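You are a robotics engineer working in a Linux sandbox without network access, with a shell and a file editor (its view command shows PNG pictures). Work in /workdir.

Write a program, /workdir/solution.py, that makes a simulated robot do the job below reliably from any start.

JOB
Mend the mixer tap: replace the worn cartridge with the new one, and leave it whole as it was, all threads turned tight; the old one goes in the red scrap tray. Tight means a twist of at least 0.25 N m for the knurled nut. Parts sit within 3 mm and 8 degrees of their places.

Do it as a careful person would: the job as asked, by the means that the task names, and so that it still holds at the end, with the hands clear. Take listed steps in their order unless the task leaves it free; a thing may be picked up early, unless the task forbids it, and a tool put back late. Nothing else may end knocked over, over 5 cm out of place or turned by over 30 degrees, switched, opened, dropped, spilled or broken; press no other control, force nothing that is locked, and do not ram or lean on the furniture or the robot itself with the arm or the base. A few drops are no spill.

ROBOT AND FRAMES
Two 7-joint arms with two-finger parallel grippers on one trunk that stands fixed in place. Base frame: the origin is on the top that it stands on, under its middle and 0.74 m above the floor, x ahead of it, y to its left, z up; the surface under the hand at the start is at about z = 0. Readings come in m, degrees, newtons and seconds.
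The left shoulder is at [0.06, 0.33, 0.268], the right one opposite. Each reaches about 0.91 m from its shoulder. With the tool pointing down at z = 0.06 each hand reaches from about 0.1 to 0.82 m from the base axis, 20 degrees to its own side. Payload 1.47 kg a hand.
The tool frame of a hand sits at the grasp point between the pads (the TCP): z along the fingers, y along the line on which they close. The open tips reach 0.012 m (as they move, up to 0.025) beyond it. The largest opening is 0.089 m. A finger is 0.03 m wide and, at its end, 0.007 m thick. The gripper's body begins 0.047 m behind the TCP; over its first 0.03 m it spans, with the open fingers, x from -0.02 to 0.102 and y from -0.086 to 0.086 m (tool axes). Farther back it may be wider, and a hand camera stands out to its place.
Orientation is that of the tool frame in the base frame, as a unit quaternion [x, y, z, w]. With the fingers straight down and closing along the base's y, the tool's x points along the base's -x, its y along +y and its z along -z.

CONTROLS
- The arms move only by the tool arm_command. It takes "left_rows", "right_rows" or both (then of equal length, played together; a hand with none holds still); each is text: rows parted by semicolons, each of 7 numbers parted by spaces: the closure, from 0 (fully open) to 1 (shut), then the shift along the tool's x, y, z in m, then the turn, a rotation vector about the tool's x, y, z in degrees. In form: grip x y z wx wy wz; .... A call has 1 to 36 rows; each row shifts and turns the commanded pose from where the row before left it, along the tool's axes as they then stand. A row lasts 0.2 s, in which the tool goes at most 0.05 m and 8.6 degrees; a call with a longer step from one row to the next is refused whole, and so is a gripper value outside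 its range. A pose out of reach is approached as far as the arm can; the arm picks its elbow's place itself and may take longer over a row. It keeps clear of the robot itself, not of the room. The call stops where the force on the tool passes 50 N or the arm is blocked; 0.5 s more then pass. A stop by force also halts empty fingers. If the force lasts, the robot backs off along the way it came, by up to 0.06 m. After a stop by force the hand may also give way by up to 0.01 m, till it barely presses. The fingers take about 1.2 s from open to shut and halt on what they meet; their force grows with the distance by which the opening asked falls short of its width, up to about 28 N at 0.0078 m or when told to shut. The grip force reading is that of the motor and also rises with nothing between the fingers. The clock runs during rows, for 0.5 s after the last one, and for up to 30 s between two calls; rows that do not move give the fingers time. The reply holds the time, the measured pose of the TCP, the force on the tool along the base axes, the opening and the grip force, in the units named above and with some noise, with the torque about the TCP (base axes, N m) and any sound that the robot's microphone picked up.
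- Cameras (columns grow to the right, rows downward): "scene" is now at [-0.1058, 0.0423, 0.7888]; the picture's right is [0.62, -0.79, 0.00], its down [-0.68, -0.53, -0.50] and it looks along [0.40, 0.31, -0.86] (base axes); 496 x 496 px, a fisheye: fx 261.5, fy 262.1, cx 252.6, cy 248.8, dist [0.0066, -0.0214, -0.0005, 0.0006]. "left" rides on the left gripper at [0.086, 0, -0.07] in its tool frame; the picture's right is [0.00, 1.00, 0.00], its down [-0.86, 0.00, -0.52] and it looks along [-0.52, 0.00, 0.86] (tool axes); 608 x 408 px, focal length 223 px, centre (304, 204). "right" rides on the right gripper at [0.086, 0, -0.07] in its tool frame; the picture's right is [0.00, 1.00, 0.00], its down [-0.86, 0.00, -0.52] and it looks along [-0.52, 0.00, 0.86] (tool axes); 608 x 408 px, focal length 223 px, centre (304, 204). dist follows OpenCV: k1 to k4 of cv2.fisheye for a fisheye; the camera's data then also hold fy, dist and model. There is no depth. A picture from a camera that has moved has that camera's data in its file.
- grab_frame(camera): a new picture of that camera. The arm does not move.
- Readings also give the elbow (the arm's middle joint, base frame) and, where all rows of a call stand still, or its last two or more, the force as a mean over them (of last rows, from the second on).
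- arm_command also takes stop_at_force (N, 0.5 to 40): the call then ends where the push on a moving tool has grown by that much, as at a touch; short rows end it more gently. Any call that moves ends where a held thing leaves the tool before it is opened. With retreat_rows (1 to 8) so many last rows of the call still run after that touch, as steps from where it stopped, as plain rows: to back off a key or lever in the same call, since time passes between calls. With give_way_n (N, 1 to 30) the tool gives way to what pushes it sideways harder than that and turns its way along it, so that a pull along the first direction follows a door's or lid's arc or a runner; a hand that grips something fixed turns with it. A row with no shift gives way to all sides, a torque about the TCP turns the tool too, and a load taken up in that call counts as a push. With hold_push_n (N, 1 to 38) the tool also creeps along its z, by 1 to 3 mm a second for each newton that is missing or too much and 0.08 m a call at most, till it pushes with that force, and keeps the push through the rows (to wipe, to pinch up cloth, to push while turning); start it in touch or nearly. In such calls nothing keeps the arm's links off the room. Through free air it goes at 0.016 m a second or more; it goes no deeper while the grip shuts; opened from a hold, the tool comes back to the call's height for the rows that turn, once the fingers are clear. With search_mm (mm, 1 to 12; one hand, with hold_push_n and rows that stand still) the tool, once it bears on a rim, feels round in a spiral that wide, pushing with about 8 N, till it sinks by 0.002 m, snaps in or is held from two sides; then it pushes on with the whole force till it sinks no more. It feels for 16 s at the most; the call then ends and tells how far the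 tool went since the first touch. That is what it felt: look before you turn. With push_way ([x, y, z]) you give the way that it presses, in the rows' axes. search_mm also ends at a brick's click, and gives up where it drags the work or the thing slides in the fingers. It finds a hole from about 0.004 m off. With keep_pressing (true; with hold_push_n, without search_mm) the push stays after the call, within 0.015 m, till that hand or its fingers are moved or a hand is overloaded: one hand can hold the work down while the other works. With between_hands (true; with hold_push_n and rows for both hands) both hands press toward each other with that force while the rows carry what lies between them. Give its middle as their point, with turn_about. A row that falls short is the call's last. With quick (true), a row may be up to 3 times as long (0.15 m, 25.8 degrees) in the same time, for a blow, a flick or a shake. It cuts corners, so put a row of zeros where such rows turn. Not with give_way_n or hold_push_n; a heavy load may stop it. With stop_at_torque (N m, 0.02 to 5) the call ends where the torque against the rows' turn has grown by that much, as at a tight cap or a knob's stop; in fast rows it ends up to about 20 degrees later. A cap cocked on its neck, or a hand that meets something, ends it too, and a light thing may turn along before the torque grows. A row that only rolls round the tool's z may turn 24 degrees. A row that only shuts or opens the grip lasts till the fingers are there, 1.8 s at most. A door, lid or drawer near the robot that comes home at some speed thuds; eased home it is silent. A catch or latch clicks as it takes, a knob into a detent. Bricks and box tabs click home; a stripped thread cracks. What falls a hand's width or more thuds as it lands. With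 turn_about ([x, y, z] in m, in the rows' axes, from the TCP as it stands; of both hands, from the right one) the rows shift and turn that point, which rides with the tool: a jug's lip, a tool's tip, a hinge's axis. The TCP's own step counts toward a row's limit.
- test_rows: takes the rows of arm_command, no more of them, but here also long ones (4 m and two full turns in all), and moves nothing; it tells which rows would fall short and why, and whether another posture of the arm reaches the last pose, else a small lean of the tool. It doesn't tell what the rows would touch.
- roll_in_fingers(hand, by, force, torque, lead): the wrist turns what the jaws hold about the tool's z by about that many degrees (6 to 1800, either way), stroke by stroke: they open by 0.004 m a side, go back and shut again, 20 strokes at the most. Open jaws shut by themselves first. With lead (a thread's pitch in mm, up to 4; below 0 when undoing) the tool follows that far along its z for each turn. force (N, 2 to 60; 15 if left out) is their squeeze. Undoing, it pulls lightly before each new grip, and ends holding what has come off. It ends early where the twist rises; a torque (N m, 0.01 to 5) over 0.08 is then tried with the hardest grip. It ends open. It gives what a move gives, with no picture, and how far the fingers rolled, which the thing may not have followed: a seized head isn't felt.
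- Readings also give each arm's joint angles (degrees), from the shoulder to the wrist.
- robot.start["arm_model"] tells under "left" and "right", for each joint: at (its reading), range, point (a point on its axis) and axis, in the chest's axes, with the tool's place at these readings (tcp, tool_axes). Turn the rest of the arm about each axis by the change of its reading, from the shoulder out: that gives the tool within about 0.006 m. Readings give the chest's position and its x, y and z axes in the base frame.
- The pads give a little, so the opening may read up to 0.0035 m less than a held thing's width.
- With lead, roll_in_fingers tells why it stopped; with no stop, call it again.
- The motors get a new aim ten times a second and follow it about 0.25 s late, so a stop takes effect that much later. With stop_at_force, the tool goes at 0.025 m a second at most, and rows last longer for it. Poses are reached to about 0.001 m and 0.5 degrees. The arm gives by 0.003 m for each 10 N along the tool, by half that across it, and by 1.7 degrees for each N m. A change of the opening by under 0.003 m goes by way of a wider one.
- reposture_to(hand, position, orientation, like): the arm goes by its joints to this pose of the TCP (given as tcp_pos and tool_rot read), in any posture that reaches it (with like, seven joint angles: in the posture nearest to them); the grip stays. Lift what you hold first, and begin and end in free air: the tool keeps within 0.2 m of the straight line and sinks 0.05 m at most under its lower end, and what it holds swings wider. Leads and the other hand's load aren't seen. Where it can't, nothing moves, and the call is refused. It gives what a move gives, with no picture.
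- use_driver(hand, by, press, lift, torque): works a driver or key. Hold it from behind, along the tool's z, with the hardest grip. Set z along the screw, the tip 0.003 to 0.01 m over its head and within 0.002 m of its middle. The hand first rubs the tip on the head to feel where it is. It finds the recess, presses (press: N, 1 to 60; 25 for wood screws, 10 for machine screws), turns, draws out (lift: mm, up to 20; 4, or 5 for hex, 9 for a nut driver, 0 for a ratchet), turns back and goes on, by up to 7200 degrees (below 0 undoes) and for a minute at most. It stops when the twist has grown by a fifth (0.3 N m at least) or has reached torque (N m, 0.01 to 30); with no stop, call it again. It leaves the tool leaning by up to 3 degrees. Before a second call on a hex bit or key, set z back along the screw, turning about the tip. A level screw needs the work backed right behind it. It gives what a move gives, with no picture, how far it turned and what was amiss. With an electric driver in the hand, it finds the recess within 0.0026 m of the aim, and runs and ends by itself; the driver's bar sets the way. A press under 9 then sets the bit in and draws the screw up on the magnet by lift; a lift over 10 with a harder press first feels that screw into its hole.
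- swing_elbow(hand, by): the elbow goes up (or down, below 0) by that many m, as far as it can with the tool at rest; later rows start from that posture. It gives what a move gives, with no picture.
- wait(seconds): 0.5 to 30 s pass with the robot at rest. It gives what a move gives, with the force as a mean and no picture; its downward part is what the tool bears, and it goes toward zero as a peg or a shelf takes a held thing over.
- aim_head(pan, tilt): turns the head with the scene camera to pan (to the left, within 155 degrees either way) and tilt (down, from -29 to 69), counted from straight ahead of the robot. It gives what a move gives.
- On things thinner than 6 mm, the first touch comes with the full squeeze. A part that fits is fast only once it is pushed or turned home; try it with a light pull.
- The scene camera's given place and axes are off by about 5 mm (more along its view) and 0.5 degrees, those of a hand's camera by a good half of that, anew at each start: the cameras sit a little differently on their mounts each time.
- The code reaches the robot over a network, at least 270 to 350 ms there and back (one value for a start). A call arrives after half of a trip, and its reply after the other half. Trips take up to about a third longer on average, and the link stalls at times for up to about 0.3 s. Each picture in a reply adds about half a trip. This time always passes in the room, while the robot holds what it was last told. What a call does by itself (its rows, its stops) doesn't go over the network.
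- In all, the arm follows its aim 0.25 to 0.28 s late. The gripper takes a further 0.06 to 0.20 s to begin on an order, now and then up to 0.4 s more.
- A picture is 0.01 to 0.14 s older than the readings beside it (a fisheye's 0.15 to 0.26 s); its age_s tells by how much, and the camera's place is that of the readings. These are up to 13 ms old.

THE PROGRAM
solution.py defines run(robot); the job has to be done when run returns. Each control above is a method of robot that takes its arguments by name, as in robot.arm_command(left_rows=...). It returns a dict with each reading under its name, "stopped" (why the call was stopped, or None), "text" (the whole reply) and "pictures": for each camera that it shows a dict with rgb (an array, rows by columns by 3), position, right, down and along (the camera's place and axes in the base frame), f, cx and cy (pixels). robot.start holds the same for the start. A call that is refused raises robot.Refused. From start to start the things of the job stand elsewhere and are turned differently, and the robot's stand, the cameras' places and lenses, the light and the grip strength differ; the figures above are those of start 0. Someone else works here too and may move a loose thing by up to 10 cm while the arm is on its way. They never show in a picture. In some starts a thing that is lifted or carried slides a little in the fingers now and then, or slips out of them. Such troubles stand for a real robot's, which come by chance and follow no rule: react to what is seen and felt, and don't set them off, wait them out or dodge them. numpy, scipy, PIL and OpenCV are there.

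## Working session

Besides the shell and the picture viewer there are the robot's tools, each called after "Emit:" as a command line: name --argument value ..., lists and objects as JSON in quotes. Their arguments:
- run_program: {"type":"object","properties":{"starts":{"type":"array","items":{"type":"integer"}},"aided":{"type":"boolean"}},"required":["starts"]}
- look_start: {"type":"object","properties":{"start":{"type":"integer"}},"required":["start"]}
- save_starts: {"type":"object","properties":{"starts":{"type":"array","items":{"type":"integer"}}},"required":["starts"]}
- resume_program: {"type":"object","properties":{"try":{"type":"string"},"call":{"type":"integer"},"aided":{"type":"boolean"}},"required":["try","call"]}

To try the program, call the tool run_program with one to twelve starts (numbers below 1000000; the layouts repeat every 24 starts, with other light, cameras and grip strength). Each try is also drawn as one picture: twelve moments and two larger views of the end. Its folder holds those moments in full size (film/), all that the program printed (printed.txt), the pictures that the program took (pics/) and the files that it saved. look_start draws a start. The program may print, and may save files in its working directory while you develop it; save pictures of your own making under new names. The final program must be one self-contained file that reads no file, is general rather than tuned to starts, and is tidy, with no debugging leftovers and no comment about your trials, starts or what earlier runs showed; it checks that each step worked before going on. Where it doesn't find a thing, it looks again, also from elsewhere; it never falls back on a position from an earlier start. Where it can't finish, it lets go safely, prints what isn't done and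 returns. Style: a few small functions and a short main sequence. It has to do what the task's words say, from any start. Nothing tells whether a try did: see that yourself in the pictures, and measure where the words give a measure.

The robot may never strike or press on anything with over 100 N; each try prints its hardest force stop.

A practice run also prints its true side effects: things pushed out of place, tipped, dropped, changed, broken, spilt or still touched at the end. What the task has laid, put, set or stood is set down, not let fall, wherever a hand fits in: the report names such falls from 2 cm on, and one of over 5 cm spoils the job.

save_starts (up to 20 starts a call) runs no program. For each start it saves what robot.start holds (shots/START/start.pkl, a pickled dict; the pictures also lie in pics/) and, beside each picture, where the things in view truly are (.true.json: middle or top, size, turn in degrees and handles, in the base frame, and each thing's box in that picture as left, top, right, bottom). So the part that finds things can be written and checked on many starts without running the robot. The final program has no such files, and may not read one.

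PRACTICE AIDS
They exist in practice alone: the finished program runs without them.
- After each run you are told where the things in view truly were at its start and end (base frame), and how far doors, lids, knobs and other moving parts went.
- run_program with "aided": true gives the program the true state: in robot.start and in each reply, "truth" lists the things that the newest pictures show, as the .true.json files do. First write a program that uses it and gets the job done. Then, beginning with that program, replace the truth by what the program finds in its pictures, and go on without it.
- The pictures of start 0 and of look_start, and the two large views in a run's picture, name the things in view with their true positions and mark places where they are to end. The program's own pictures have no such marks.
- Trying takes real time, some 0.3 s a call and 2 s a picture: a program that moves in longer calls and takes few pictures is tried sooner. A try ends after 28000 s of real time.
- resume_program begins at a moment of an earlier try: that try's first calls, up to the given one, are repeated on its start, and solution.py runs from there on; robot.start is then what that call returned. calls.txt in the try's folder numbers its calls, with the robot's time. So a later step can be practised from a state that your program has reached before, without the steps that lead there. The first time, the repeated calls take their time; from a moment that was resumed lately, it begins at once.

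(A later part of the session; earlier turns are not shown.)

```bash
cd /workdir; for s in 104 1 4 12 17 14; do echo "== $s"; grep -nE "RAKE|PRINT|REFUSED|leant|passed 50|force on the tool pass" runs/039_start$s/log.txt | cut -c1-200; done | head -150
```

```text
== 104
97: 154.7 PRINT remove trim dome: the trim dome slipped from the fingers
313: 520.1 RAKE trim dome
334: 558.7 RAKED (array([ 0.233, -0.278,  0.026]), 33) (array([ 0.239, -0.297,  0.024]), 25)
442: 757.8 PRINT fetch trim dome: the trim dome slipped from the fingers
579: 987.7 PRINT fetch handle: the right hand did not get through: stopped in row 3 (right hand): the force on the tool changed by as much as was asked; the commanded pose now lies on the row's line, 
604:1025.1 PRINT fetch handle: the right hand did not get through: stopped in row 3 (right hand): the force on the tool changed by as much as was asked; the commanded pose now lies on the row's line, 
616:1034.5 RAKE handle
633:1076.6 RAKED (array([ 0.398, -0.364,  0.014]), 90) (array([ 0.405, -0.372,  0.014]), 90)
645:1095.4 PRINT fetch handle: the fingers met something beside the handle
655:1103.0 RAKE handle
672:1137.7 RAKED (array([ 0.405, -0.372,  0.014]), 90) (array([ 0.413, -0.377,  0.014]), 90)
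== 1
76: 121.6 PRINT remove handle: the handle slipped from the fingers
226: 378.5 RAKE knurled nut
247: 425.5 RAKED (array([0.544, 0.004, 0.022]), 45) (array([0.544, 0.004, 0.022]), 45)
256: 437.6 PRINT fetch knurled nut: the knurled nut is not where it was
285: 461.7 RAKE knurled nut
302: 502.6 RAKED (array([0.544, 0.004, 0.022]), 45) (array([0.533, 0.   , 0.02 ]), 34)
331: 566.6 PRINT fetch knurled nut: the knurled nut slipped from the fingers
358: 601.9 PRINT fetch knurled nut: the knurled nut is not where it was
432: 695.9 RAKE trim dome
446: 723.3 RAKED (array([0.569, 0.195, 0.014]), 180) (array([0.569, 0.195, 0.014]), 180)
464: 755.8 PRINT fetch trim dome: the trim dome slipped from the fingers
500: 811.9 PRINT fetch trim dome: the trim dome slipped from the fingers
543: 883.3 PRINT fetch trim dome: the trim dome slipped from the fingers
592: 965.4 PRINT fetch trim dome: the trim dome does not come to stand
649:1078.1 PRINT fetch trim dome: the trim dome does not come to stand
773:1307.5 PRINT fetch trim dome: the trim dome does not come to stand
1001:1724.5 PRINT fetch trim dome: the trim dome cannot be taken upright
1076:1846.1 PRINT fetch trim dome: the trim dome slipped from the fingers
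1114:1893.9 PRINT fetch trim dome: the trim dome slipped from the fingers
== 4
171: 290.7 PRINT fetch knurled nut: the knurled nut is not where it was
213: 351.8 RAKE knurled nut
234: 387.6 RAKED (array([ 0.107, -0.142,  0.024]), 54) (array([ 0.056, -0.133,  0.008]), 180)
478: 831.4 RAKE handle
504: 873.4 RAKED (array([ 0.265, -0.116,  0.025]), 10) (array([ 0.321, -0.094,  0.025]), 10)
582: 974.3 RAKE knurled nut
621:1022.4 RAKED (array([ 0.249, -0.044,  0.008]), 180) (array([ 0.314, -0.019,  0.008]), 180)
760:1271.0    feel r [0.1082, -0.1161, 0.0519] h 130.6 lean 1.2 F [0.1, -0.8, 2.4] T [0.08, -0.02, -0.03] w 0.0532 J [ 75 -32   2 179   1  31 -53] stopped in row 26 (right hand): the force on the tool
761:1272.5    fingers r [0.1056, -0.12, 0.0494] h 130.8 lean 1.2 F [-5.79, -12.64, 16.06] T [0.17, -0.16, 0.0] w 0.0641 J [ 76 -32   3 180   1  31 -53] stopped in row 1 (right hand): the force on the 
948:1591.9 RAKE new cartridge
965:1625.2 RAKED (array([ 0.246, -0.293,  0.018]), 90) (array([ 0.243, -0.295,  0.017]), 90)
== 12
484: 824.1 PRINT fetch handle: the fingers did not get the handle
508: 856.0 PRINT fetch handle: the fingers met something beside the handle
519: 865.0 RAKE handle
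535: 893.5 RAKED (array([ 0.161, -0.23 ,  0.014]), 90) (array([ 0.16 , -0.231,  0.014]), 90)
566: 950.9 PRINT fetch handle: the fingers met something beside the handle
577: 959.6 RAKE handle
604:1022.1 RAKED (array([ 0.16 , -0.231,  0.014]), 90) (array([ 0.157, -0.232,  0.014]), 90)
739:1262.1 PRINT fetch knurled nut: the fingers met something beside the knurled nut
771:1314.5 PRINT fetch knurled nut: the fingers did not get the knurled nut
789:1332.9 RAKE knurled nut
812:1371.2 RAKED (array([ 0.114, -0.22 ,  0.008]), 180) (array([ 0.129, -0.144,  0.008]), 180)
860:1449.9 PRINT fetch knurled nut: the knurled nut is not where it was
1032:1754.5 PRINT fetch trim dome: the trim dome slipped from the fingers
1064:1802.3    move r [0.1701, -0.0826, 0.0407] h 166.2 lean 1.3 F [-0.4, 0.5, 1.3] T [0.02, 0.0, 0.04] w 0.0542 J [  66  -14   -1  169    1   23 -101] stopped in row 3 (right hand): the force on the 
1065:1802.3 PRINT fetch trim dome: the right hand did not get through: stopped in row 3 (right hand): the force on the tool passed its limit at 50 N (the readings are from after the stop); the command
== 17
380: 641.6 RAKE handle
397: 676.0 RAKED (array([0.045, 0.248, 0.012]), 174) (array([0.044, 0.25 , 0.012]), 174)
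418: 726.5 REFUSED reposture_to it found no way there; nothing moved {'hand': 'left', 'like': [67.41928540331486, -69.63565216859374, 0.0, 161.2366669328969, 0.0, 108.39898523569684, 125.8567854033148
419: 726.5 REFUSED reposture_to it found no way there; nothing moved {'hand': 'left', 'like': [67.41928540331486, -69.63565216859374, 0.0, 161.2366669328969, 0.0, 108.39898523569684, 125.8567854033148
420: 726.5 REFUSED reposture_to it found no way there; nothing moved {'hand': 'left', 'like': [67.41928540331486, -69.63565216859374, 0.0, 161.2366669328969, 0.0, 108.39898523569684, 125.8567854033148
421: 726.5 PRINT fetch handle: the left hand cannot get down there
429: 733.9 RAKE handle
446: 768.9 RAKED (array([0.044, 0.25 , 0.012]), 174) (array([0.036, 0.249, 0.012]), 174)
467: 820.2 REFUSED reposture_to it found no way there; nothing moved {'hand': 'left', 'like': [73.7656713475479, -69.06339586985061, 0.0, 161.13421762219758, 0.0, 108.92917824765303, 132.8281713475478
468: 820.2 REFUSED reposture_to it found no way there; nothing moved {'hand': 'left', 'like': [73.7656713475479, -69.06339586985061, 0.0, 161.13421762219758, 0.0, 108.92917824765303, 132.8281713475478
469: 820.2 REFUSED reposture_to it found no way there; nothing moved {'hand': 'left', 'like': [73.7656713475479, -69.06339586985061, 0.0, 161.13421762219758, 0.0, 108.92917824765303, 132.8281713475478
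470: 820.2 PRINT fetch handle: the left hand cannot get down there
478: 827.5 RAKE handle
495: 862.6 RAKED (array([0.036, 0.249, 0.012]), 174) (array([0.036, 0.249, 0.012]), 174)
516: 913.5 REFUSED reposture_to it found no way there; nothing moved {'hand': 'left', 'like': [74.09682038571091, -69.57963839910393, 0.0, 161.2224303725734, 0.0, 108.35720802653054, 130.3468203857108
517: 913.5 REFUSED reposture_to it found no way there; nothing moved {'hand': 'left', 'like': [74.09682038571091, -69.57963839910393, 0.0, 161.2224303725734, 0.0, 108.35720802653054, 130.3468203857108
518: 913.5 REFUSED reposture_to it found no way there; nothing moved {'hand': 'left', 'like': [74.09682038571091, -69.57963839910393, 0.0, 161.2224303725734, 0.0, 108.35720802653054, 130.3468203857108
519: 913.5 PRINT fetch handle: the left hand cannot get down there
527: 921.0 RAKE handle
550: 961.2 RAKED (array([0.036, 0.249, 0.012]), 174) (array([-0.007,  0.193,  0.012]), 174)
779:1369.2 PRINT fetch knurled nut: the knurled nut slipped from the fingers
827:1442.0 PRINT fetch knurled nut: the knurled nut slipped from the fingers
966:1679.0 PRINT fetch trim dome: the trim dome is not where it was
1033:1786.3 PRINT fetch trim dome: the trim dome slipped from the fingers
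1115:1859.3 PRINT fetch trim dome: the trim dome is nowhere to be seen
1184:1908.5 PRINT fetch trim dome: the trim dome is nowhere to be seen
1237:1960.0 REFUSED reposture_to it found no way there; nothing moved {'hand': 'left', 'like': [106.03473436206535, 11.29657115866532, 0.0, 102.96261563493528, 0.0, 65.7408132063994, 79.50296362098248
1238:1960.0 REFUSED reposture_to it found no way there; nothing moved {'hand': 'left', 'like': [106.03473436206535, 11.29657115866532, 0.0, 102.96261563493528, 0.0, 65.7408132063994, 79.50296362098248
1239:1960.0 REFUSED reposture_to it found no way there; nothing moved {'hand': 'left', 'like': [106.03473436206535, 11.29657115866532, 0.0, 102.96261563493528, 0.0, 65.7408132063994, 79.50296362098248
1248:1972.6 PRINT fetch trim dome: the trim dome is nowhere to be seen
1261:1983.2 REFUSED reposture_to it found no way there; nothing moved {'hand': 'left', 'like': [114.95654403811217, 20.193623278519016, 0.0, 90.74603138567169, 0.0, 69.06034533580929, -0.8585398367694
1262:1983.2 REFUSED reposture_to it found no way there; nothing moved {'hand': 'left', 'like': [114.95654403811217, 20.193623278519016, 0.0, 90.74603138567169, 0.0, 69.06034533580929, -0.8585398367694
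1263:1983.2 REFUSED reposture_to it found no way there; nothing moved {'hand': 'left', 'like': [114.95654403811217, 20.193623278519016, 0.0, 90.74603138567169, 0.0, 69.06034533580929, -0.8585398367694
1294:2025.2 REFUSED reposture_to it found no way there; nothing moved {'hand': 'left', 'like': [113.65010327850058, 33.794933066688074, 0.0, 70.1980435453778, 0.0, 76.00702338793411, 100.0396436125353
1295:2025.2 REFUSED reposture_to it found no way there; nothing moved {'hand': 'left', 'like': [113.65010327850058, 33.794933066688074, 0.0, 70.1980435453778, 0.0, 76.00702338793411, 100.0396436125353
1296:2025.2 REFUSED reposture_to it found no way there; nothing moved {'hand': 'left', 'like': [113.65010327850058, 33.794933066688074, 0.0, 70.1980435453778, 0.0, 76.00702338793411, 100.0396436125353
1311:2040.9 PRINT fetch trim dome: the trim dome is nowhere to be seen
1347:2073.5 REFUSED reposture_to it found no way there; nothing moved {'hand': 'left', 'like': [120.92892627526183, 18.85996962685738, 0.0, 72.96353718833552, 0.0, 88.1764931848071, -43.81463656120888
1348:2073.5 REFUSED reposture_to it found no way there; nothing moved {'hand': 'left', 'like': [120.92892627526183, 18.85996962685738, 0.0, 72.96353718833552, 0.0, 88.1764931848071, -43.81463656120888
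1349:2073.5 REFUSED reposture_to it found no way there; nothing moved {'hand': 'left', 'like': [120.92892627526183, 18.85996962685738, 0.0, 72.96353718833552, 0.0, 88.1764931848071, -43.81463656120888
1363:2085.0 REFUSED reposture_to it found no way there; nothing moved {'hand': 'left', 'like': [107.4810425981718, 37.27407114723768, 0.0, 64.61438666149937, 0.0, 78.11154219126294, 68.95027698822366]
1364:2085.0 REFUSED reposture_to it found no way there; nothing moved {'hand': 'left', 'like': [107.4810425981718, 37.27407114723768, 0.0, 64.61438666149937, 0.0, 78.11154219126294, 68.95027698822366]
1365:2085.0 REFUSED reposture_to it found no way there; nothing moved {'hand': 'left', 'like': [107.4810425981718, 37.27407114723768, 0.0, 64.61438666149937, 0.0, 78.11154219126294, 68.95027698822366]
1374:2096.1 PRINT fetch trim dome: the trim dome is nowhere to be seen
1395:2113.7 REFUSED reposture_to it found no way there; nothing moved {'hand': 'left', 'like': [119.03671593871141, 31.01375432300277, 0.0, 74.56969726161239, 0.0, 74.41654841538482, -18.3173086975499
1396:2113.7 REFUSED reposture_to it found no way there; nothing moved {'hand': 'left', 'like': [119.03671593871141, 31.01375432300277, 0.0, 74.56969726161239, 0.0, 74.41654841538482, -18.3173086975499
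1397:2113.7 REFUSED reposture_to it found no way there; nothing moved {'hand': 'left', 'like': [119.03671593871141, 31.01375432300277, 0.0, 74.56969726161239, 0.0, 74.41654841538482, -18.3173086975499
1425:2139.4 REFUSED reposture_to it found no way there; nothing moved {'hand': 'left', 'like': [111.64689049873748, 45.7596087192253, 0.0, 51.45677287067042, 0.0, 78.78361841010428, 81.62678189273981]
1426:2139.4 REFUSED reposture_to it found no way there; nothing moved {'hand': 'left', 'like': [111.64689049873748, 45.7596087192253, 0.0, 51.45677287067042, 0.0, 78.78361841010428, 81.62678189273981]
1427:2139.4 REFUSED reposture_to it found no way there; nothing moved {'hand': 'left', 'like': [111.64689049873748, 45.7596087192253, 0.0, 51.45677287067042, 0.0, 78.78361841010428, 81.62678189273981]
1436:2152.4 PRINT fetch trim dome: the trim dome is nowhere to be seen
1495:2238.4 PRINT fetch trim dome: the fingers did not get the trim dome
1571:2301.2 PRINT fetch trim dome: the trim dome is nowhere to be seen
1640:2347.9 PRINT fetch trim dome: the trim dome is nowhere to be seen
1660:2366.8 REFUSED reposture_to it found no way there; nothing moved {'hand': 'left', 'like': [-110.2248594311679, -37.54764090613729, 0.0, 129.90655086506857, 0.0, 87.64109004106874, 24.012421034593
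1708:2412.1 PRINT fetch trim dome: the trim dome is nowhere to be seen
1721:2421.8 REFUSED reposture_to it found no way there; nothing moved {'hand': 'left', 'like': [115.2118592232983, 19.081241091654515, 0.0, 92.32948156024139, 0.0, 68.5892773481041, 2.907910945314825]
1722:2421.8 REFUSED reposture_to it found no way there; nothing moved {'hand': 'left', 'like': [115.2118592232983, 19.081241091654515, 0.0, 92.32948156024139, 0.0, 68.5892773481041, 2.907910945314825]
1723:2421.8 REFUSED reposture_to it found no way there; nothing moved {'hand': 'left', 'like': [115.2118592232983, 19.081241091654515, 0.0, 92.32948156024139, 0.0, 68.5892773481041, 2.907910945314825]
1738:2438.9 REFUSED reposture_to it found no way there; nothing moved {'hand': 'left', 'like': [109.4291358784288, 22.206472228985533, 0.0, 87.84173458622055, 0.0, 69.9517931847939, 40.7693276243387],
1739:2438.9 REFUSED reposture_to it found no way there; nothing moved {'hand': 'left', 'like': [109.4291358784288, 22.206472228985533, 0.0, 87.84173458622055, 0.0, 69.9517931847939, 40.7693276243387],
1740:2438.9 REFUSED reposture_to it found no way there; nothing moved {'hand': 'left', 'like': [109.4291358784288, 22.206472228985533, 0.0, 87.84173458622055, 0.0, 69.9517931847939, 40.7693276243387],
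1755:2454.1 REFUSED reposture_to it found no way there; nothing moved {'hand': 'left', 'like': [113.8698074321336, 32.38011811643826, 0.0, 72.43234251092193, 0.0, 75.1875393726398, 98.61337026860434],
1756:2454.1 REFUSED reposture_to it found no way there; nothing moved {'hand': 'left', 'like': [113.8698074321336, 32.38011811643826, 0.0, 72.43234251092193, 0.0, 75.1875393726398, 98.61337026860434],
1757:2454.1 REFUSED reposture_to it found no way there; nothing moved {'hand': 'left', 'like': [113.8698074321336, 32.38011811643826, 0.0, 72.43234251092193, 0.0, 75.1875393726398, 98.61337026860434],
1766:2465.4 PRINT fetch trim dome: the trim dome is nowhere to be seen
1791:2500.7 PRINT leave tap: the new cartridge slipped from the fingers
== 14
198: 350.5 REFUSED reposture_to it found no way there; nothing moved {'hand': 'right', 'like': [97.70401993989687, -41.95902390528609, 0.0, 152.05373634277404, 0.0, 69.90528756251203, -142.29598006010
199: 350.5 REFUSED reposture_to it found no way there; nothing moved {'hand': 'right', 'like': [97.70401993989687, -41.95902390528609, 0.0, 152.05373634277404, 0.0, 69.90528756251203, -142.29598006010
200: 350.5 REFUSED reposture_to it found no way there; nothing moved {'hand': 'right', 'like': [97.70401993989687, -41.95902390528609, 0.0, 152.05373634277404, 0.0, 69.90528756251203, -142.29598006010
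201: 350.5 REFUSED reposture_to it found no way there; nothing moved {'hand': 'right', 'like': [97.70401993989687, -41.95902390528609, 0.0, 152.05373634277404, 0.0, 69.90528756251203, -127.29598006010
202: 350.5 REFUSED reposture_to it found no way there; nothing moved {'hand': 'right', 'like': [97.70401993989687, -41.95902390528609, 0.0, 152.05373634277404, 0.0, 69.90528756251203, -127.29598006010
203: 350.5 REFUSED reposture_to it found no way there; nothing moved {'hand': 'right', 'like': [97.70401993989687, -41.95902390528609, 0.0, 152.05373634277404, 0.0, 69.90528756251203, -127.29598006010
207: 367.0 PRINT fetch knurled nut: the right hand cannot get down there
216: 374.8 RAKE knurled nut
244: 435.0 RAKED (array([ 0.023, -0.066,  0.008]), 180) (array([ 0.023, -0.066,  0.008]), 180)
260: 481.6 PRINT fetch knurled nut: the right hand cannot get down there
269: 488.9 RAKE knurled nut
288: 533.5 RAKED (array([ 0.023, -0.066,  0.008]), 180) (array([ 0.023, -0.066,  0.008]), 180)
293: 538.9 REFUSED reposture_to it found no way there; nothing moved {'hand': 'right', 'like': [104.31429690963873, -44.836390726477106, 0.0, 153.58017837290544, 0.0, 71.25621235357167, -105.685703090
294: 538.9 REFUSED reposture_to it found no way there; nothing moved {'hand': 'right', 'like': [104.31429690963873, -44.836390726477106, 0.0, 153.58017837290544, 0.0, 71.25621235357167, -105.685703090
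295: 538.9 REFUSED reposture_to it found no way there; nothing moved {'hand': 'right', 'like': [104.31429690963873, -44.836390726477106, 0.0, 153.58017837290544, 0.0, 71.25621235357167, -105.685703090
296: 538.9 REFUSED reposture_to it found no way there; nothing moved {'hand': 'right', 'like': [97.75863798630705, -42.279516798735344, 0.0, 152.2286949965467, 0.0, 70.05082180218866, -52.241362013692
297: 538.9 REFUSED reposture_to it found no way there; nothing moved {'hand': 'right', 'like': [97.75863798630705, -42.279516798735344, 0.0, 152.2286949965467, 0.0, 70.05082180218866, -52.241362013692
298: 538.9 REFUSED reposture_to it found no way there; nothing moved {'hand': 'right', 'like': [97.75863798630705, -42.279516798735344, 0.0, 152.2286949965467, 0.0, 70.05082180218866, -52.241362013692
301: 542.8 PRINT fetch knurled nut: the right hand cannot get down there
309: 547.8 RAKE knurled nut
328: 612.7    rake r [-0.0099, -0.0987, 0.0293] h 45.0 lean 59.6 F [0.3, 1.7, 1.8] T [-0.02, 0.02, 0.02] w 0.0 J [107  11  42 164 -73  69 175] the right wrist leant on something, up to 4 N stopped in 
```

```bash
cd /workdir; for s in 104 1 4 12 17 14; do echo "== $s"; grep -E -A14 " RAKE " runs/039_start$s/log.txt | grep -E "RAKE| feel | rake " | sed -e 's/ T \[[^]]*\]//' -e 's/ J \[[^]]*\]//' -e 's/  */ /g' -e 's/the force on the tool changed by as much as/touch/' | cut -c1-170; done
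```

```text
== 104
 520.1 RAKE trim dome
 537.2 feel r [0.2347, -0.2771, 0.0974] h 224.7 lean 5.9 F [0.0, -0.2, 0.2] w 0.0001 
 540.1 feel r [0.2364, -0.2771, 0.073] h 224.7 lean 5.9 F [0.1, -0.6, 0.4] w 0.0001 stopped in row 10 (right hand): touch
 545.5 rake r [0.2772, -0.3437, 0.0479] h 224.7 lean 5.8 F [1.3, -0.3, -1.6] w 0.0001 
1034.5 RAKE handle
1057.3 feel r [0.3779, -0.3779, 0.0793] h 134.8 lean 60.0 F [0.2, 0.2, 0.6] w 0.0 
1059.8 feel r [0.3791, -0.3788, 0.0608] h 134.8 lean 60.0 F [-0.2, -0.6, 0.8] w 0.0 stopped in row 8 (right hand): touch 
1065.1 rake r [0.3041, -0.4031, 0.0452] h 134.8 lean 60.0 F [0.7, 1.2, -0.1] w 0.0 
1103.0 RAKE handle
1121.3 feel r [0.3765, -0.3789, 0.0837] h -44.9 lean 30.2 F [0.6, -0.3, 0.0] w 0.0 
1123.9 feel r [0.3752, -0.3786, 0.0641] h -44.7 lean 30.3 F [0.4, 0.5, -0.1] w 0.0 stopped in row 8 (right hand): touch 
1129.2 rake r [0.2979, -0.4009, 0.0456] h -44.9 lean 30.3 F [-0.5, -0.2, 0.1] w 0.0 
== 1
 378.5 RAKE knurled nut
 414.6 feel l [0.4906, 0.0154, 0.0936] h -14.8 lean 59.5 F [0.2, 0.5, 2.0] w 0.0 stopped in row 3 (left hand): touch w
 416.3 rake l [0.4838, 0.0135, 0.0953] h -14.8 lean 59.4 F [-0.2, 0.3, 1.7] w 0.0 stopped in row 5 (left hand): touch w
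 461.7 RAKE knurled nut
 481.6 feel l [0.5395, 0.0027, 0.0948] h 165.3 lean 30.1 F [0.4, 0.0, -0.5] w 0.0001 
 485.0 feel l [0.54, 0.001, 0.0638] h 165.2 lean 30.1 F [0.0, -0.5, -0.3] w 0.0001 stopped in row 13 (left hand): touch 
 490.3 rake l [0.4641, -0.016, 0.0324] h 165.2 lean 30.1 F [0.5, 0.4, -0.7] w 0.0001 
 695.9 RAKE trim dome
 711.9 feel l [0.5689, 0.1955, 0.0693] h 45.0 lean 0.5 F [-0.7, 0.9, -0.8] w 0.0 
 716.0 feel l [0.5698, 0.1946, 0.0306] h 45.0 lean 0.5 F [-0.1, -0.4, -0.1] w 0.0 
 723.3 RAKED (array([0.569, 0.195, 0.014]), 180) (array([0.569, 0.195, 0.014]), 180)
== 4
 351.8 RAKE knurled nut
 369.4 feel r [0.1102, -0.1376, 0.0906] h 195.0 lean 3.9 F [-0.3, 0.4, -0.3] w 0.0 
 371.9 feel r [0.111, -0.1377, 0.0716] h 195.0 lean 3.9 F [-1.1, 1.5, 1.6] w 0.0 stopped in row 9 (right hand): touch 
 376.8 rake r [0.0471, -0.1101, 0.0621] h 195.0 lean 3.9 F [-0.5, -0.1, -0.2] w 0.0 
 831.4 RAKE handle
 849.7 feel r [0.2364, -0.1308, 0.0699] h 15.1 lean 30.2 F [-0.9, -0.8, 0.0] w 0.0 
 851.9 feel r [0.2366, -0.1312, 0.0564] h 15.1 lean 30.2 F [0.2, -0.5, 0.4] w 0.0 stopped in row 7 (right hand): touch 
 857.1 rake r [0.3119, -0.1072, 0.058] h 15.2 lean 30.2 F [-2.0, 0.2, 4.6] w 0.0 
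 974.3 RAKE knurled nut
 993.3 feel r [0.2534, -0.0419, 0.0609] h 14.9 lean 30.0 F [0.8, -0.3, 0.1] w 0.0 
 996.8 feel r [0.2516, -0.0433, 0.0299] h 14.9 lean 30.1 F [0.9, 0.2, -0.1] w 0.0 stopped in row 13 (right hand): touch
1002.1 rake r [0.3226, -0.0164, 0.0286] h 14.9 lean 30.3 F [-2.3, -1.5, 2.8] w 0.0 
1591.9 RAKE new cartridge
1609.0 feel r [0.24, -0.2794, 0.0819] h 14.9 lean 30.1 F [0.7, -0.2, -0.1] w 0.0 
1611.8 feel r [0.2408, -0.2786, 0.063] h 14.9 lean 30.1 F [-0.4, 0.6, 0.3] w 0.0 stopped in row 9 (right hand): touch 
1617.1 rake r [0.3176, -0.2604, 0.0374] h 14.9 lean 30.1 F [0.5, 0.8, -0.2] w 0.0 
== 12
 865.0 RAKE handle
 883.1 feel r [0.198, -0.232, 0.0791] h 150.5 lean 12.1 F [-0.2, 0.0, 0.6] w 0.0 
 885.7 feel r [0.1961, -0.2292, 0.0601] h 150.5 lean 12.1 F [0.4, 0.1, -0.1] w 0.0 stopped in row 9 (right hand): touch 
 887.0 rake r [0.1995, -0.2308, 0.0598] h 150.7 lean 11.9 F [-2.4, 1.9, 1.0] w 0.0 stopped in row 3 (right hand): touch 
 959.6 RAKE handle
1332.9 RAKE knurled nut
1350.9 feel r [0.1163, -0.2123, 0.0567] h 103.1 lean 22.0 F [0.0, -0.3, -0.3] w 0.0 
1353.8 feel r [0.118, -0.2111, 0.0317] h 102.9 lean 22.0 F [-0.3, -0.1, -0.1] w 0.0 stopped in row 11 (right hand): touch
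1359.1 rake r [0.1329, -0.1343, 0.0318] h 103.1 lean 22.0 F [0.0, -0.9, 0.2] w 0.0 
== 17
 641.6 RAKE handle
 660.3 feel l [0.0752, 0.2221, 0.0669] h 212.4 lean 26.9 F [0.2, 0.1, -0.1] w 0.0 
 662.5 feel l [0.0755, 0.2221, 0.0525] h 212.4 lean 26.9 F [-0.4, -0.8, 1.3] w 0.0 stopped in row 7 (left hand): touch w
 667.7 rake l [0.0255, 0.1656, 0.0311] h 212.4 lean 26.9 F [0.3, -0.3, 1.5] w 0.0 
 733.9 RAKE handle
 753.0 feel l [0.0729, 0.2233, 0.0677] h 162.1 lean 28.0 F [-0.5, 0.5, 0.2] w 0.0001 
 755.3 feel l [0.0738, 0.2247, 0.0509] h 162.1 lean 28.0 F [0.2, -0.2, 1.0] w 0.0001 stopped in row 7 (left hand): touch w
 760.5 rake l [0.0234, 0.1664, 0.0355] h 162.1 lean 28.0 F [0.7, 0.3, 0.2] w 0.0001 
 827.5 RAKE handle
 846.3 feel l [0.0636, 0.222, 0.0671] h 131.7 lean 26.7 F [0.5, 0.3, -0.4] w 0.0 
 848.4 feel l [0.0642, 0.2214, 0.0531] h 131.7 lean 26.7 F [0.7, -0.3, 1.0] w 0.0 stopped in row 7 (left hand): touch w
 853.6 rake l [0.0165, 0.1594, 0.0322] h 131.7 lean 26.7 F [0.2, 0.4, -0.8] w 0.0 
 921.0 RAKE handle
 939.7 feel l [0.0616, 0.23, 0.0738] h -90.0 lean 29.9 F [0.2, 0.1, -0.6] w 0.0 
 942.3 feel l [0.0628, 0.2316, 0.0529] h -90.0 lean 29.9 F [-0.2, -0.8, 0.7] w 0.0 stopped in row 9 (left hand): touch w
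 947.3 rake l [0.0167, 0.1692, 0.0521] h -89.9 lean 30.1 F [2.3, 0.9, 5.7] w 0.0 
== 14
 374.8 RAKE knurled nut
 488.9 RAKE knurled nut
 521.3 feel r [0.0247, -0.0657, 0.0599] h 254.9 lean 0.0 F [-0.7, -0.6, 0.0] w 0.0 
 524.3 feel r [0.0238, -0.0675, 0.0324] h 254.9 lean 0.0 F [0.4, -0.6, -0.6] w 0.0 
 547.8 RAKE knurled nut
 957.2 RAKE trim dome
 973.2 feel r [0.2067, -0.0524, 0.0678] h 0.0 lean 0.1 F [0.3, -0.1, 0.6] w 0.0 
 975.5 feel r [0.2066, -0.052, 0.0523] h 0.0 lean 0.0 F [0.0, 0.4, 0.0] w 0.0 stopped in row 7 (right hand): touch 
 977.5 rake r [0.2244, -0.0531, 0.0523] h 0.0 lean 0.0 F [0.6, 0.5, 0.8] w 0.0 stopped in row 6 (right hand): touch 
1148.4 RAKE handle
1169.3 feel r [0.1548, -0.091, 0.0755] h -0.1 lean 30.1 F [-0.8, -0.3, 0.7] w 0.0001 stopped in row 8 (right hand): touch 
1174.5 rake r [0.2295, -0.0649, 0.0512] h -0.1 lean 30.1 F [-0.7, 0.0, 0.1] w 0.0001 
2058.5 RAKE trim dome
2076.0 feel r [0.0828, -0.179, 0.0978] h 195.5 lean 14.6 F [-0.2, 0.0, -0.2] w 0.0001 
2078.7 feel r [0.0826, -0.1788, 0.0764] h 195.5 lean 14.5 F [0.2, -0.4, 0.2] w 0.0001 stopped in row 9 (right hand): touch 
2080.0 rake r [0.0809, -0.1761, 0.0766] h 194.3 lean 13.6 F [0.4, -0.4, 0.1] w 0.0001 stopped in row 3 (right hand): touch 
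2142.6 RAKE trim dome
2159.7 feel r [0.0804, -0.178, 0.1048] h 165.0 lean 14.0 F [-0.4, -0.2, 0.8] w 0.0 stopped in row 8 (right hand): touch 
2165.0 rake r [0.0093, -0.139, 0.0707] h 165.0 lean 14.1 F [-0.4, -0.6, 0.2] w 0.0 
2228.5 RAKE trim dome
2246.8 feel r [0.0804, -0.1811, 0.0972] h 195.5 lean 13.8 F [0.0, 0.1, 0.5] w 0.0004 
2249.5 feel r [0.0806, -0.1808, 0.0758] h 195.6 lean 13.9 F [-0.4, 0.1, 1.0] w 0.0004 stopped in row 9 (right hand): touch 
2251.2 rake r [0.071, -0.1764, 0.0736] h 194.0 lean 12.9 F [2.2, -2.8, 1.6] w 0.0004 stopped in row 5 (right hand): touch 
2314.7 RAKE trim dome
2333.3 feel r [0.0789, -0.1857, 0.0977] h 134.8 lean 30.3 F [0.1, 0.0, 0.4] w 0.0 
2335.3 feel r [0.077, -0.1854, 0.0872] h 134.8 lean 30.4 F [-0.4, -0.6, -0.2] w 0.0 stopped in row 6 (right hand): touch 
2340.5 rake r [0.0123, -0.1397, 0.0616] h 134.8 lean 30.4 F [-0.2, -1.1, 0.3] w 0.0 
2410.0 RAKE trim dome
2427.1 feel r [0.0668, -0.1857, 0.1016] h 165.1 lean 30.3 F [-1.2, -0.3, -1.1] w 0.0 
2430.2 feel r [0.0671, -0.1861, 0.0743] h 165.1 lean 30.2 F [-0.3, -1.2, 0.7] w 0.0 stopped in row 12 (right hand): touch
2435.5 rake r [0.0033, -0.1403, 0.0518] h 165.1 lean 30.3 F [-0.1, 0.1, 0.5] w 0.0 
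```

```bash
cd /workdir; cat src/c_shapes.py src/c_see.py; grep -n -A22 "def make_room" dev/old/v34/e_job.py
```

```text
# ---------------------------------------------------------------- the things

def circle(radius, centre=(0, 0), arc=(0, 360)):
    return np.array([at(centre, 0) + radius * unit(a) for a in np.linspace(*arc, 25)])


def oblong(x0, x1, y):
    return np.array([[x0, -y, 0], [x1, -y, 0], [x1, y, 0], [x0, y, 0]])


def piece(colour, *layers):
    """The convex piece round some outlines, each at its height."""
    return [(colour, np.concatenate([outline + z * UP for outline, z in layers]))]


def solid(colour, outline, z0, z1):
    """A prism whose top stands out against its sides."""
    return piece(colour, (outline, z0), (outline, z1)) + piece(colour, (outline, z1 + 1e-4))


def resting(pieces, underside, turns, falls):
    """The shapes of a part upright, and fallen over by each triple of turns about z, x and y."""
    shapes, body = [Shape(pieces, turns)], pieces[0][1]
    for fall in falls:
        r = Rotation.from_euler("zxy", fall, degrees=True).as_matrix()
        shift = at(r[:, 2] * body[:, 2].max() / 2, np.min(body @ r[2]))
        top, bottom = ([(colour, corners @ r.T - shift) for colour, corners in side] for side in (pieces, underside))
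        shapes.append(Shape(top, turns if fall[2] > 90 else max(turns, 18), axis=r[:, 2], underside=bottom))
    return tuple(shapes)


def cartridge(colour, stem):
    """The shapes of a cartridge upright and lying."""
    pieces = solid(colour, circle(0.0175), 0, 0.036) + solid(stem, oblong(-0.0048, 0.0048, 0.0048), 0.051, 0.066)
    neck = piece(None, (circle(0.012), 0.036), (circle(0.012), 0.051))
    lying = resting(pieces[:3] + neck, [], 18, [(0, 0, 90)])[1]
    for shade, arc in ("blue", (-32, 32)), (colour, (32, 148)), ("red", (148, 212)), (colour, (212, 328)):
        sector = np.concatenate([circle(0.0117, arc=arc), circle(0.0057, arc=arc)])
        pieces += piece(shade, (sector, 0.036), (sector, 0.051))
    return Shape(pieces, 18, None), lying


@dataclass(frozen=True, eq=False)
class Part:
    name: str
    shapes: tuple       # the upright one first
    width: float = 0    # between the fingers
    grip: float = 0     # height of the TCP over its foot when held
    gap: float = 0      # between the fingertips when they press it home,
    top: float = 0      # and how high over its foot they then touch it
    seat: float = 0     # height of its foot when fitted,
    entry: float = 0    # and when it first meets the tap
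    sure: float = SURE  # more for a part whose colour is common in the room


DOTS = {"red": np.array([-0.044, -0.0325, 0]), "blue": np.array([0.044, -0.0325, 0])}     # on the tap's block
BLOCK_TOP = 0.02
SPOUT = [(circle(0.011)[:, ::-1] + (x, 0, 0), z) for x, z in ((0.025, 0.057), (0.16, 0.094), (0.185, 0.088))]
LEVER = [(oblong(0.016, 0.017, 0.0065), 0.0185)] + [(oblong(0.08, 0.081, 0.007), z) for z in (0.028, 0.032)]

TAP = Part("tap", (Shape(
    solid("wood", oblong(-0.06, 0.06, 0.05), 0, BLOCK_TOP) + piece(None, (circle(0.026), 0.02), (circle(0.026), 0.106))
    + piece(None, (oblong(-0.086, -0.06, 0.014), 0.004)) + piece(None, (oblong(0.06, 0.086, 0.014), 0.004))
    + piece(None, *SPOUT)
    + sum((piece(colour, (circle(0.008, p), BLOCK_TOP + 2e-4)) for colour, p in DOTS.items()), []), 24),))
TRAY = Part("scrap tray", (Shape(solid("red", oblong(-0.065, 0.065, 0.05), 0, 0.03), 24),))
HANDLE = Part("handle", resting(
    piece("grey", (circle(0.018), 0), (circle(0.018), 0.018), (circle(0.015), 0.022))
    + piece("grey", (circle(0.015), 0.0221)) + piece("grey", *LEVER),
    piece("grey", (circle(0.018), 0)) + piece(None, (oblong(-0.006, 0.006, 0.006), 0)),
    36, [(-8, 90, 0), (8, -90, 0), (0, 0, 186)]),
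    width=0.036, grip=0.0255, gap=0, top=0.0255, seat=0.135, entry=0.149, sure=0.2)
DOME = Part("trim dome", resting(
    piece("black", (circle(0.027), 0), (circle(0.027), 0.016), (circle(0.022), 0.0235), (circle(0.013), 0.0255))
    + piece(None, (circle(0.013), 0.0256)), piece(None, (circle(0.013), 0.0245)), 1, [(0, 0, 90), (0, 0, 180)]),
    width=0.054, grip=0.0255, gap=0.032, top=0.0275, seat=0.103, entry=0.149, sure=0.2)
NUT = Part("knurled nut", resting(
    solid("brass", circle(0.024), 0, 0.0143) + piece(None, (circle(0.0123), 0.0145)),
    piece("brass", (circle(0.02), 0)) + piece(None, (circle(0.0123), 0.012)), 1, [(0, 0, 90), (0, 0, 180)]),
    width=0.048, grip=0.025, gap=0.032, top=0.0165, seat=0.105, entry=0.149)
NEW = Part("new cartridge", cartridge("grey", "brass"),
           width=0.024, grip=0.063, gap=0, top=0.069, seat=0.08, entry=0.113)
WORN = replace(NEW, name="worn cartridge", shapes=cartridge("wood", None))

# ---------------------------------------------------------------- seeing

@dataclass(frozen=True, eq=False)
class Shape:
    """The look of a thing: convex pieces, each a colour (or None) and its corners. The first gives the main colour."""
    pieces: list
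    turns: int = 1              # how many turns about the vertical a search has to try
    ground: str = "table"       # the colour around it
    axis: tuple = (0, 0, 1)     # where its top points
    underside: tuple = ()       # further pieces that show from the side of its foot


@dataclass
class Place:
    """Where a thing is: the middle of its foot, its turn, and how well which shape matched a picture there."""
    p: np.ndarray
    yaw: float = 0.0
    shape: Shape = None
    score: float = 0.0

    def put(self, points):
        """Take points from the thing's own frame to the base frame."""
        return self.p + points @ spin(UP, self.yaw).T

    @property
    def axis(self):
        return spin(UP, self.yaw) @ self.shape.axis

    @property
    def upright(self):
        return self.axis[2] > 0.9


# Ranges of red over blue, of green over both, and the most brightness: logarithms, less those of the table.
COLOURS = {"table": ((-0.3, 0.22), (-0.08, 0.08), 9), "grey": ((0.2, 0.68), (-0.1, 0.1), 9),
           "black": ((0.18, 0.7), (-0.1, 0.1), -0.35), "wood": ((0.6, 1.3), (-0.12, 0.14), 9),
           "brass": ((0.65, 9), (0.12, 9), 9), "red": ((0.55, 9), (-9, -0.12), 9), "blue": ((-9, 0.35), (-9, -0.06), 9)}
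SURE = 0.15     # the least score of a match that counts


def within(x, low, high, fringe):
    """One inside the range and zero outside, with a soft fringe."""
    return np.clip(np.minimum(x - low, high - x) / fringe + 0.5, 0, 1)


def blur(image, sigma):
    return cv2.GaussianBlur(image, (0, 0), sigma)


def edges(image):
    """The strength of the image's edges, and their doubled direction as a vector of that length."""
    gy, gx = np.gradient(image, axis=(0, 1))
    strength = np.sqrt((gx * gx + gy * gy).sum(2, keepdims=True)) + 1e-6
    return strength, np.dstack([(gx * gx - gy * gy).sum(2), 2 * (gx * gy).sum(2)]) / strength


def summit(scores):
    """The column and row of the highest score, to a fraction of a pixel."""
    row, column = np.unravel_index(scores.argmax(), scores.shape)
    padded = np.pad(scores, 1, "reflect")
    triples = padded[row + 1, column:column + 3], padded[row:row + 3, column + 1]
    return np.add((column, row), [(c - a) / (4 * b - 2 * a - 2 * c + 1e-9) for a, b, c in triples])


class View:
    """A picture with its camera, its edges, and its colours as told against those at some points of the table."""

    def __init__(self, picture, table, mount):
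        self.picture = picture
        self.remount(mount)
        rgb = blur(picture["rgb"].astype(np.float32), 0.7)
        strength, direction = edges(rgb / (blur(rgb.mean(2), 8)[..., None] + 15))
        self.edges = direction / (strength + 0.06)
        log = np.log(rgb + 5)
        samples = self.sample(log, table[:, None])[:, 0]
        samples = samples[samples.min(1) > 2.5] if samples.min(1).max() > 2.5 else log.reshape(-1, 3)
        bluer = samples[np.argsort(samples[:, 0] - samples[:, 2])[:len(samples) // 2 + 1]]
        red, green, blue = np.moveaxis(log - np.median(bluer, 0), 2, 0)
        warm, tint, light = red - blue, green - (red + blue) / 2, (red + green + blue) / 3
        self.off_hue = blur(warm - 3 * tint, 2)
        self.colours = {name: within(warm, *warms, 0.16) * within(tint, *tints, 0.06) * within(light, -9, lightest, 0.4)
                        for name, (warms, tints, lightest) in COLOURS.items()}
        self.include("brass", within(rgb[..., :2].min(2), 245, 999, 10))
        self.include("blue", within(warm, -9, -0.5, 0.16))

    def include(self, colour, mask):
        """Let more of the picture count as that colour."""
        self.colours[colour] = np.maximum(self.colours[colour], mask)

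    def remount(self, mount):
        """Correct the camera's given pose by a shift and a turn in its own axes."""
        axes = np.column_stack([self.picture[k] for k in ("right", "down", "along")])
        self.eye = self.picture["position"] + axes @ mount[:3]
        self.axes = axes @ Rotation.from_rotvec(mount[3:]).as_matrix()

    def project(self, points):
        """The columns and rows at which the points show."""
        camera = self.picture
        d = (points - self.eye) @ self.axes
        if camera.get("model") == "fisheye":
            r = np.hypot(d[..., :1], d[..., 1:2]) + 1e-9
            angle = np.arctan2(r, d[..., 2:])
            scale = angle * np.polyval([*camera["dist"][::-1], 1], np.minimum(angle, 1.2)**2) / r
        else:
            scale = 1 / np.maximum(d[..., 2:], 1e-4)
        return d[..., :2] * scale * [camera["f"], camera.get("fy", camera["f"])] + [camera["cx"], camera["cy"]]

    def sample(self, image, points):
        """The image's values at a grid of points in space; zero outside the picture."""
        return cv2.remap(image, self.project(points).astype(np.float32), None, cv2.INTER_LINEAR)

    def blank(self, corners):
        """Paint over what the convex piece with these corners covers, as bare table."""
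        outline = cv2.convexHull(np.int32(np.clip(self.project(corners), -1000, 1600)))
        for name, image in {"edges": self.edges, **self.colours}.items():
            paint = int(name == "table")
            cv2.polylines(cv2.fillConvexPoly(image, outline, paint), [outline], True, paint, 3)

    def sketch(self, place):
        """Draw the shape at its place: the drawing's corner in the picture, its pieces' colours, and their masks."""
        shape = place.shape
        pieces = sorted(shape.pieces, key=lambda piece: (np.max(piece[1] @ shape.axis).round(5),
                                                         -apart(place.put(piece[1].mean(0)), self.eye)))
        if place.axis @ (self.eye - place.p) < 0:
            pieces = [*pieces[::-1], *shape.underside]
        outlines = [np.clip(self.project(place.put(corners)), -100, 700) for _, corners in pieces]
        corner = np.floor(np.concatenate(outlines).min(0)).astype(int) - 5
        size = np.ceil(np.concatenate(outlines).max(0)).astype(int) + 6 - corner
        zoom = int(np.clip(250 / size.max(), 1, 4))
        canvas = np.zeros(size[::-1] * zoom, np.uint8)
        for k, outline in enumerate(outlines, 1):
            hull = cv2.convexHull(np.int32(((outline - corner + 0.5) * zoom - 0.5) * 16))
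            cv2.fillConvexPoly(canvas, hull, k, shift=4)
        colours = [shape.ground] + [colour for colour, _ in pieces]
        masks = [cv2.resize(np.float32(canvas == k), size, interpolation=cv2.INTER_AREA) for k in range(len(colours))]
        return corner, colours, np.dstack(masks)

    def match(self, place, slack, soft=0.6):
        """Slide the shape from its place by up to slack pixels to where it fits best; the score is 1 at most."""
        corner, colours, masks = self.sketch(place)

        def slide(image, weights):
            shift = np.column_stack([np.eye(2), slack - corner])
            window = cv2.warpAffine(image, shift, np.add(masks.shape[1::-1], 2 * slack), flags=cv2.INTER_NEAREST)
            return cv2.matchTemplate(window, weights, cv2.TM_CCORR)

        strength, direction = edges(masks)
        scores = np.maximum(slide(self.edges, blur(direction, soft) / (strength.sum() + 1)), 0)
        masks[..., 0] *= blur(masks[..., 0], 2.5) < 0.95
        wanted = set(colours) - {None}
        for name in wanted:
            mask = masks[..., [colour == name for colour in colours]].sum(2)
            scores *= ((slide(self.colours[name], mask) + 2) / (mask.sum() + 2) * 0.8 + 0.2)**(2 / len(wanted))
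        middle = place.p + place.shape.pieces[0][1][:, 2].max() * UP
        pixels_per_metre = (self.project(middle + 1e-4 * np.eye(3)[:2]) - self.project(middle)).T / 1e-4
        shift = np.linalg.lstsq(pixels_per_metre, summit(scores) - slack)[0]
        return replace(place, p=place.p + at(shift, 0), score=float(scores.max()))

    def refine(self, place):
        """Improve a rough match, turning it by ever smaller steps."""
        step = 180 / place.shape.turns
        for _ in range(5 if place.shape.turns > 1 else 2):
            yaws = place.yaw + step * np.array([-1, 0, 1] if place.shape.turns > 1 else [0])
            place, step = best(self.match(replace(place, yaw=yaw), 4) for yaw in yaws), step / 2
        return place

    def fit(self, shape, p, slack):
        """The best match of the shape within about slack metres of p."""
        pixels = int(slack * self.picture["f"] / np.linalg.norm(p - self.eye)) + 2
        rough = [self.match(Place(p, yaw, shape), pixels, 1.5) for yaw in np.arange(shape.turns) * 360 / shape.turns]
        return best(self.refine(place) for place in sorted(rough, key=lambda place: -place.score)[:2])

    def search(self, shapes, region, guesses=()):
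        """Match the shapes at the guesses, then where in the region their colour stands out from the table."""
        colour, corners = shapes[0].pieces[0]
        points, size = GRID + corners.mean(0) * UP, np.ptp(corners[:, 1])
        own, table = (self.sample(self.colours[name], points) for name in (colour, "table"))
        own = cv2.morphologyEx(own, cv2.MORPH_TOPHAT, np.ones((int(1.6 * size / CELL),) * 2))
        promise = blur(own, size / CELL / 3) * blur(table, size / CELL) * region
        found = Place(np.zeros(3))
        for p in [*guesses, *peaks(promise - 0.02, size, 5)]:
            fits = (self.fit(shape, p, 0.6 * size) for shape in shapes)
            found = best([found, *(place for place in fits if lookup(region, place.p))])
            if found.score > 1.5 * SURE:
                break
        return found


def best(places):
    return max(places, key=lambda place: place.score, default=Place(np.zeros(3)))
122:def make_room(cell, place):
123-    """Lay a part that crowds this place elsewhere."""
124-    for other in HANDLE, DOME, NUT, NEW:
125-        if not on_tap(cell.places[other]) and 0 < apart(cell.places[other].p, place.p) < 0.08:
126-            with suppress(Failed):
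127-                arm = cell.arm_for(cell.find(other).p, cell.fitter)
128-                pick(cell, arm, other)
129-                lay_aside(cell, arm, cell.fitter)
130-            free_hands(cell)
131-
132-
133-def take(cell, part, wanted):
134-    """Get the part upright into the wanted hand, by way of the table where that hand cannot take it so."""
135-    for _ in range(6):
136-        place = cell.places[part] if on_tap(cell.places[part]) else cell.find(part)
137-        if cell.tried and not on_tap(place):
138-            make_room(cell, place)
139-        arm = cell.arm_for(place.p, wanted)
140-        pick(cell, arm, part)
141-        if arm is wanted and (arm.hold.ready or part is WORN):
142-            return
143-        lay_aside(cell, arm, wanted)
144-    raise Failed(f"the {part.name} cannot be taken upright")
```

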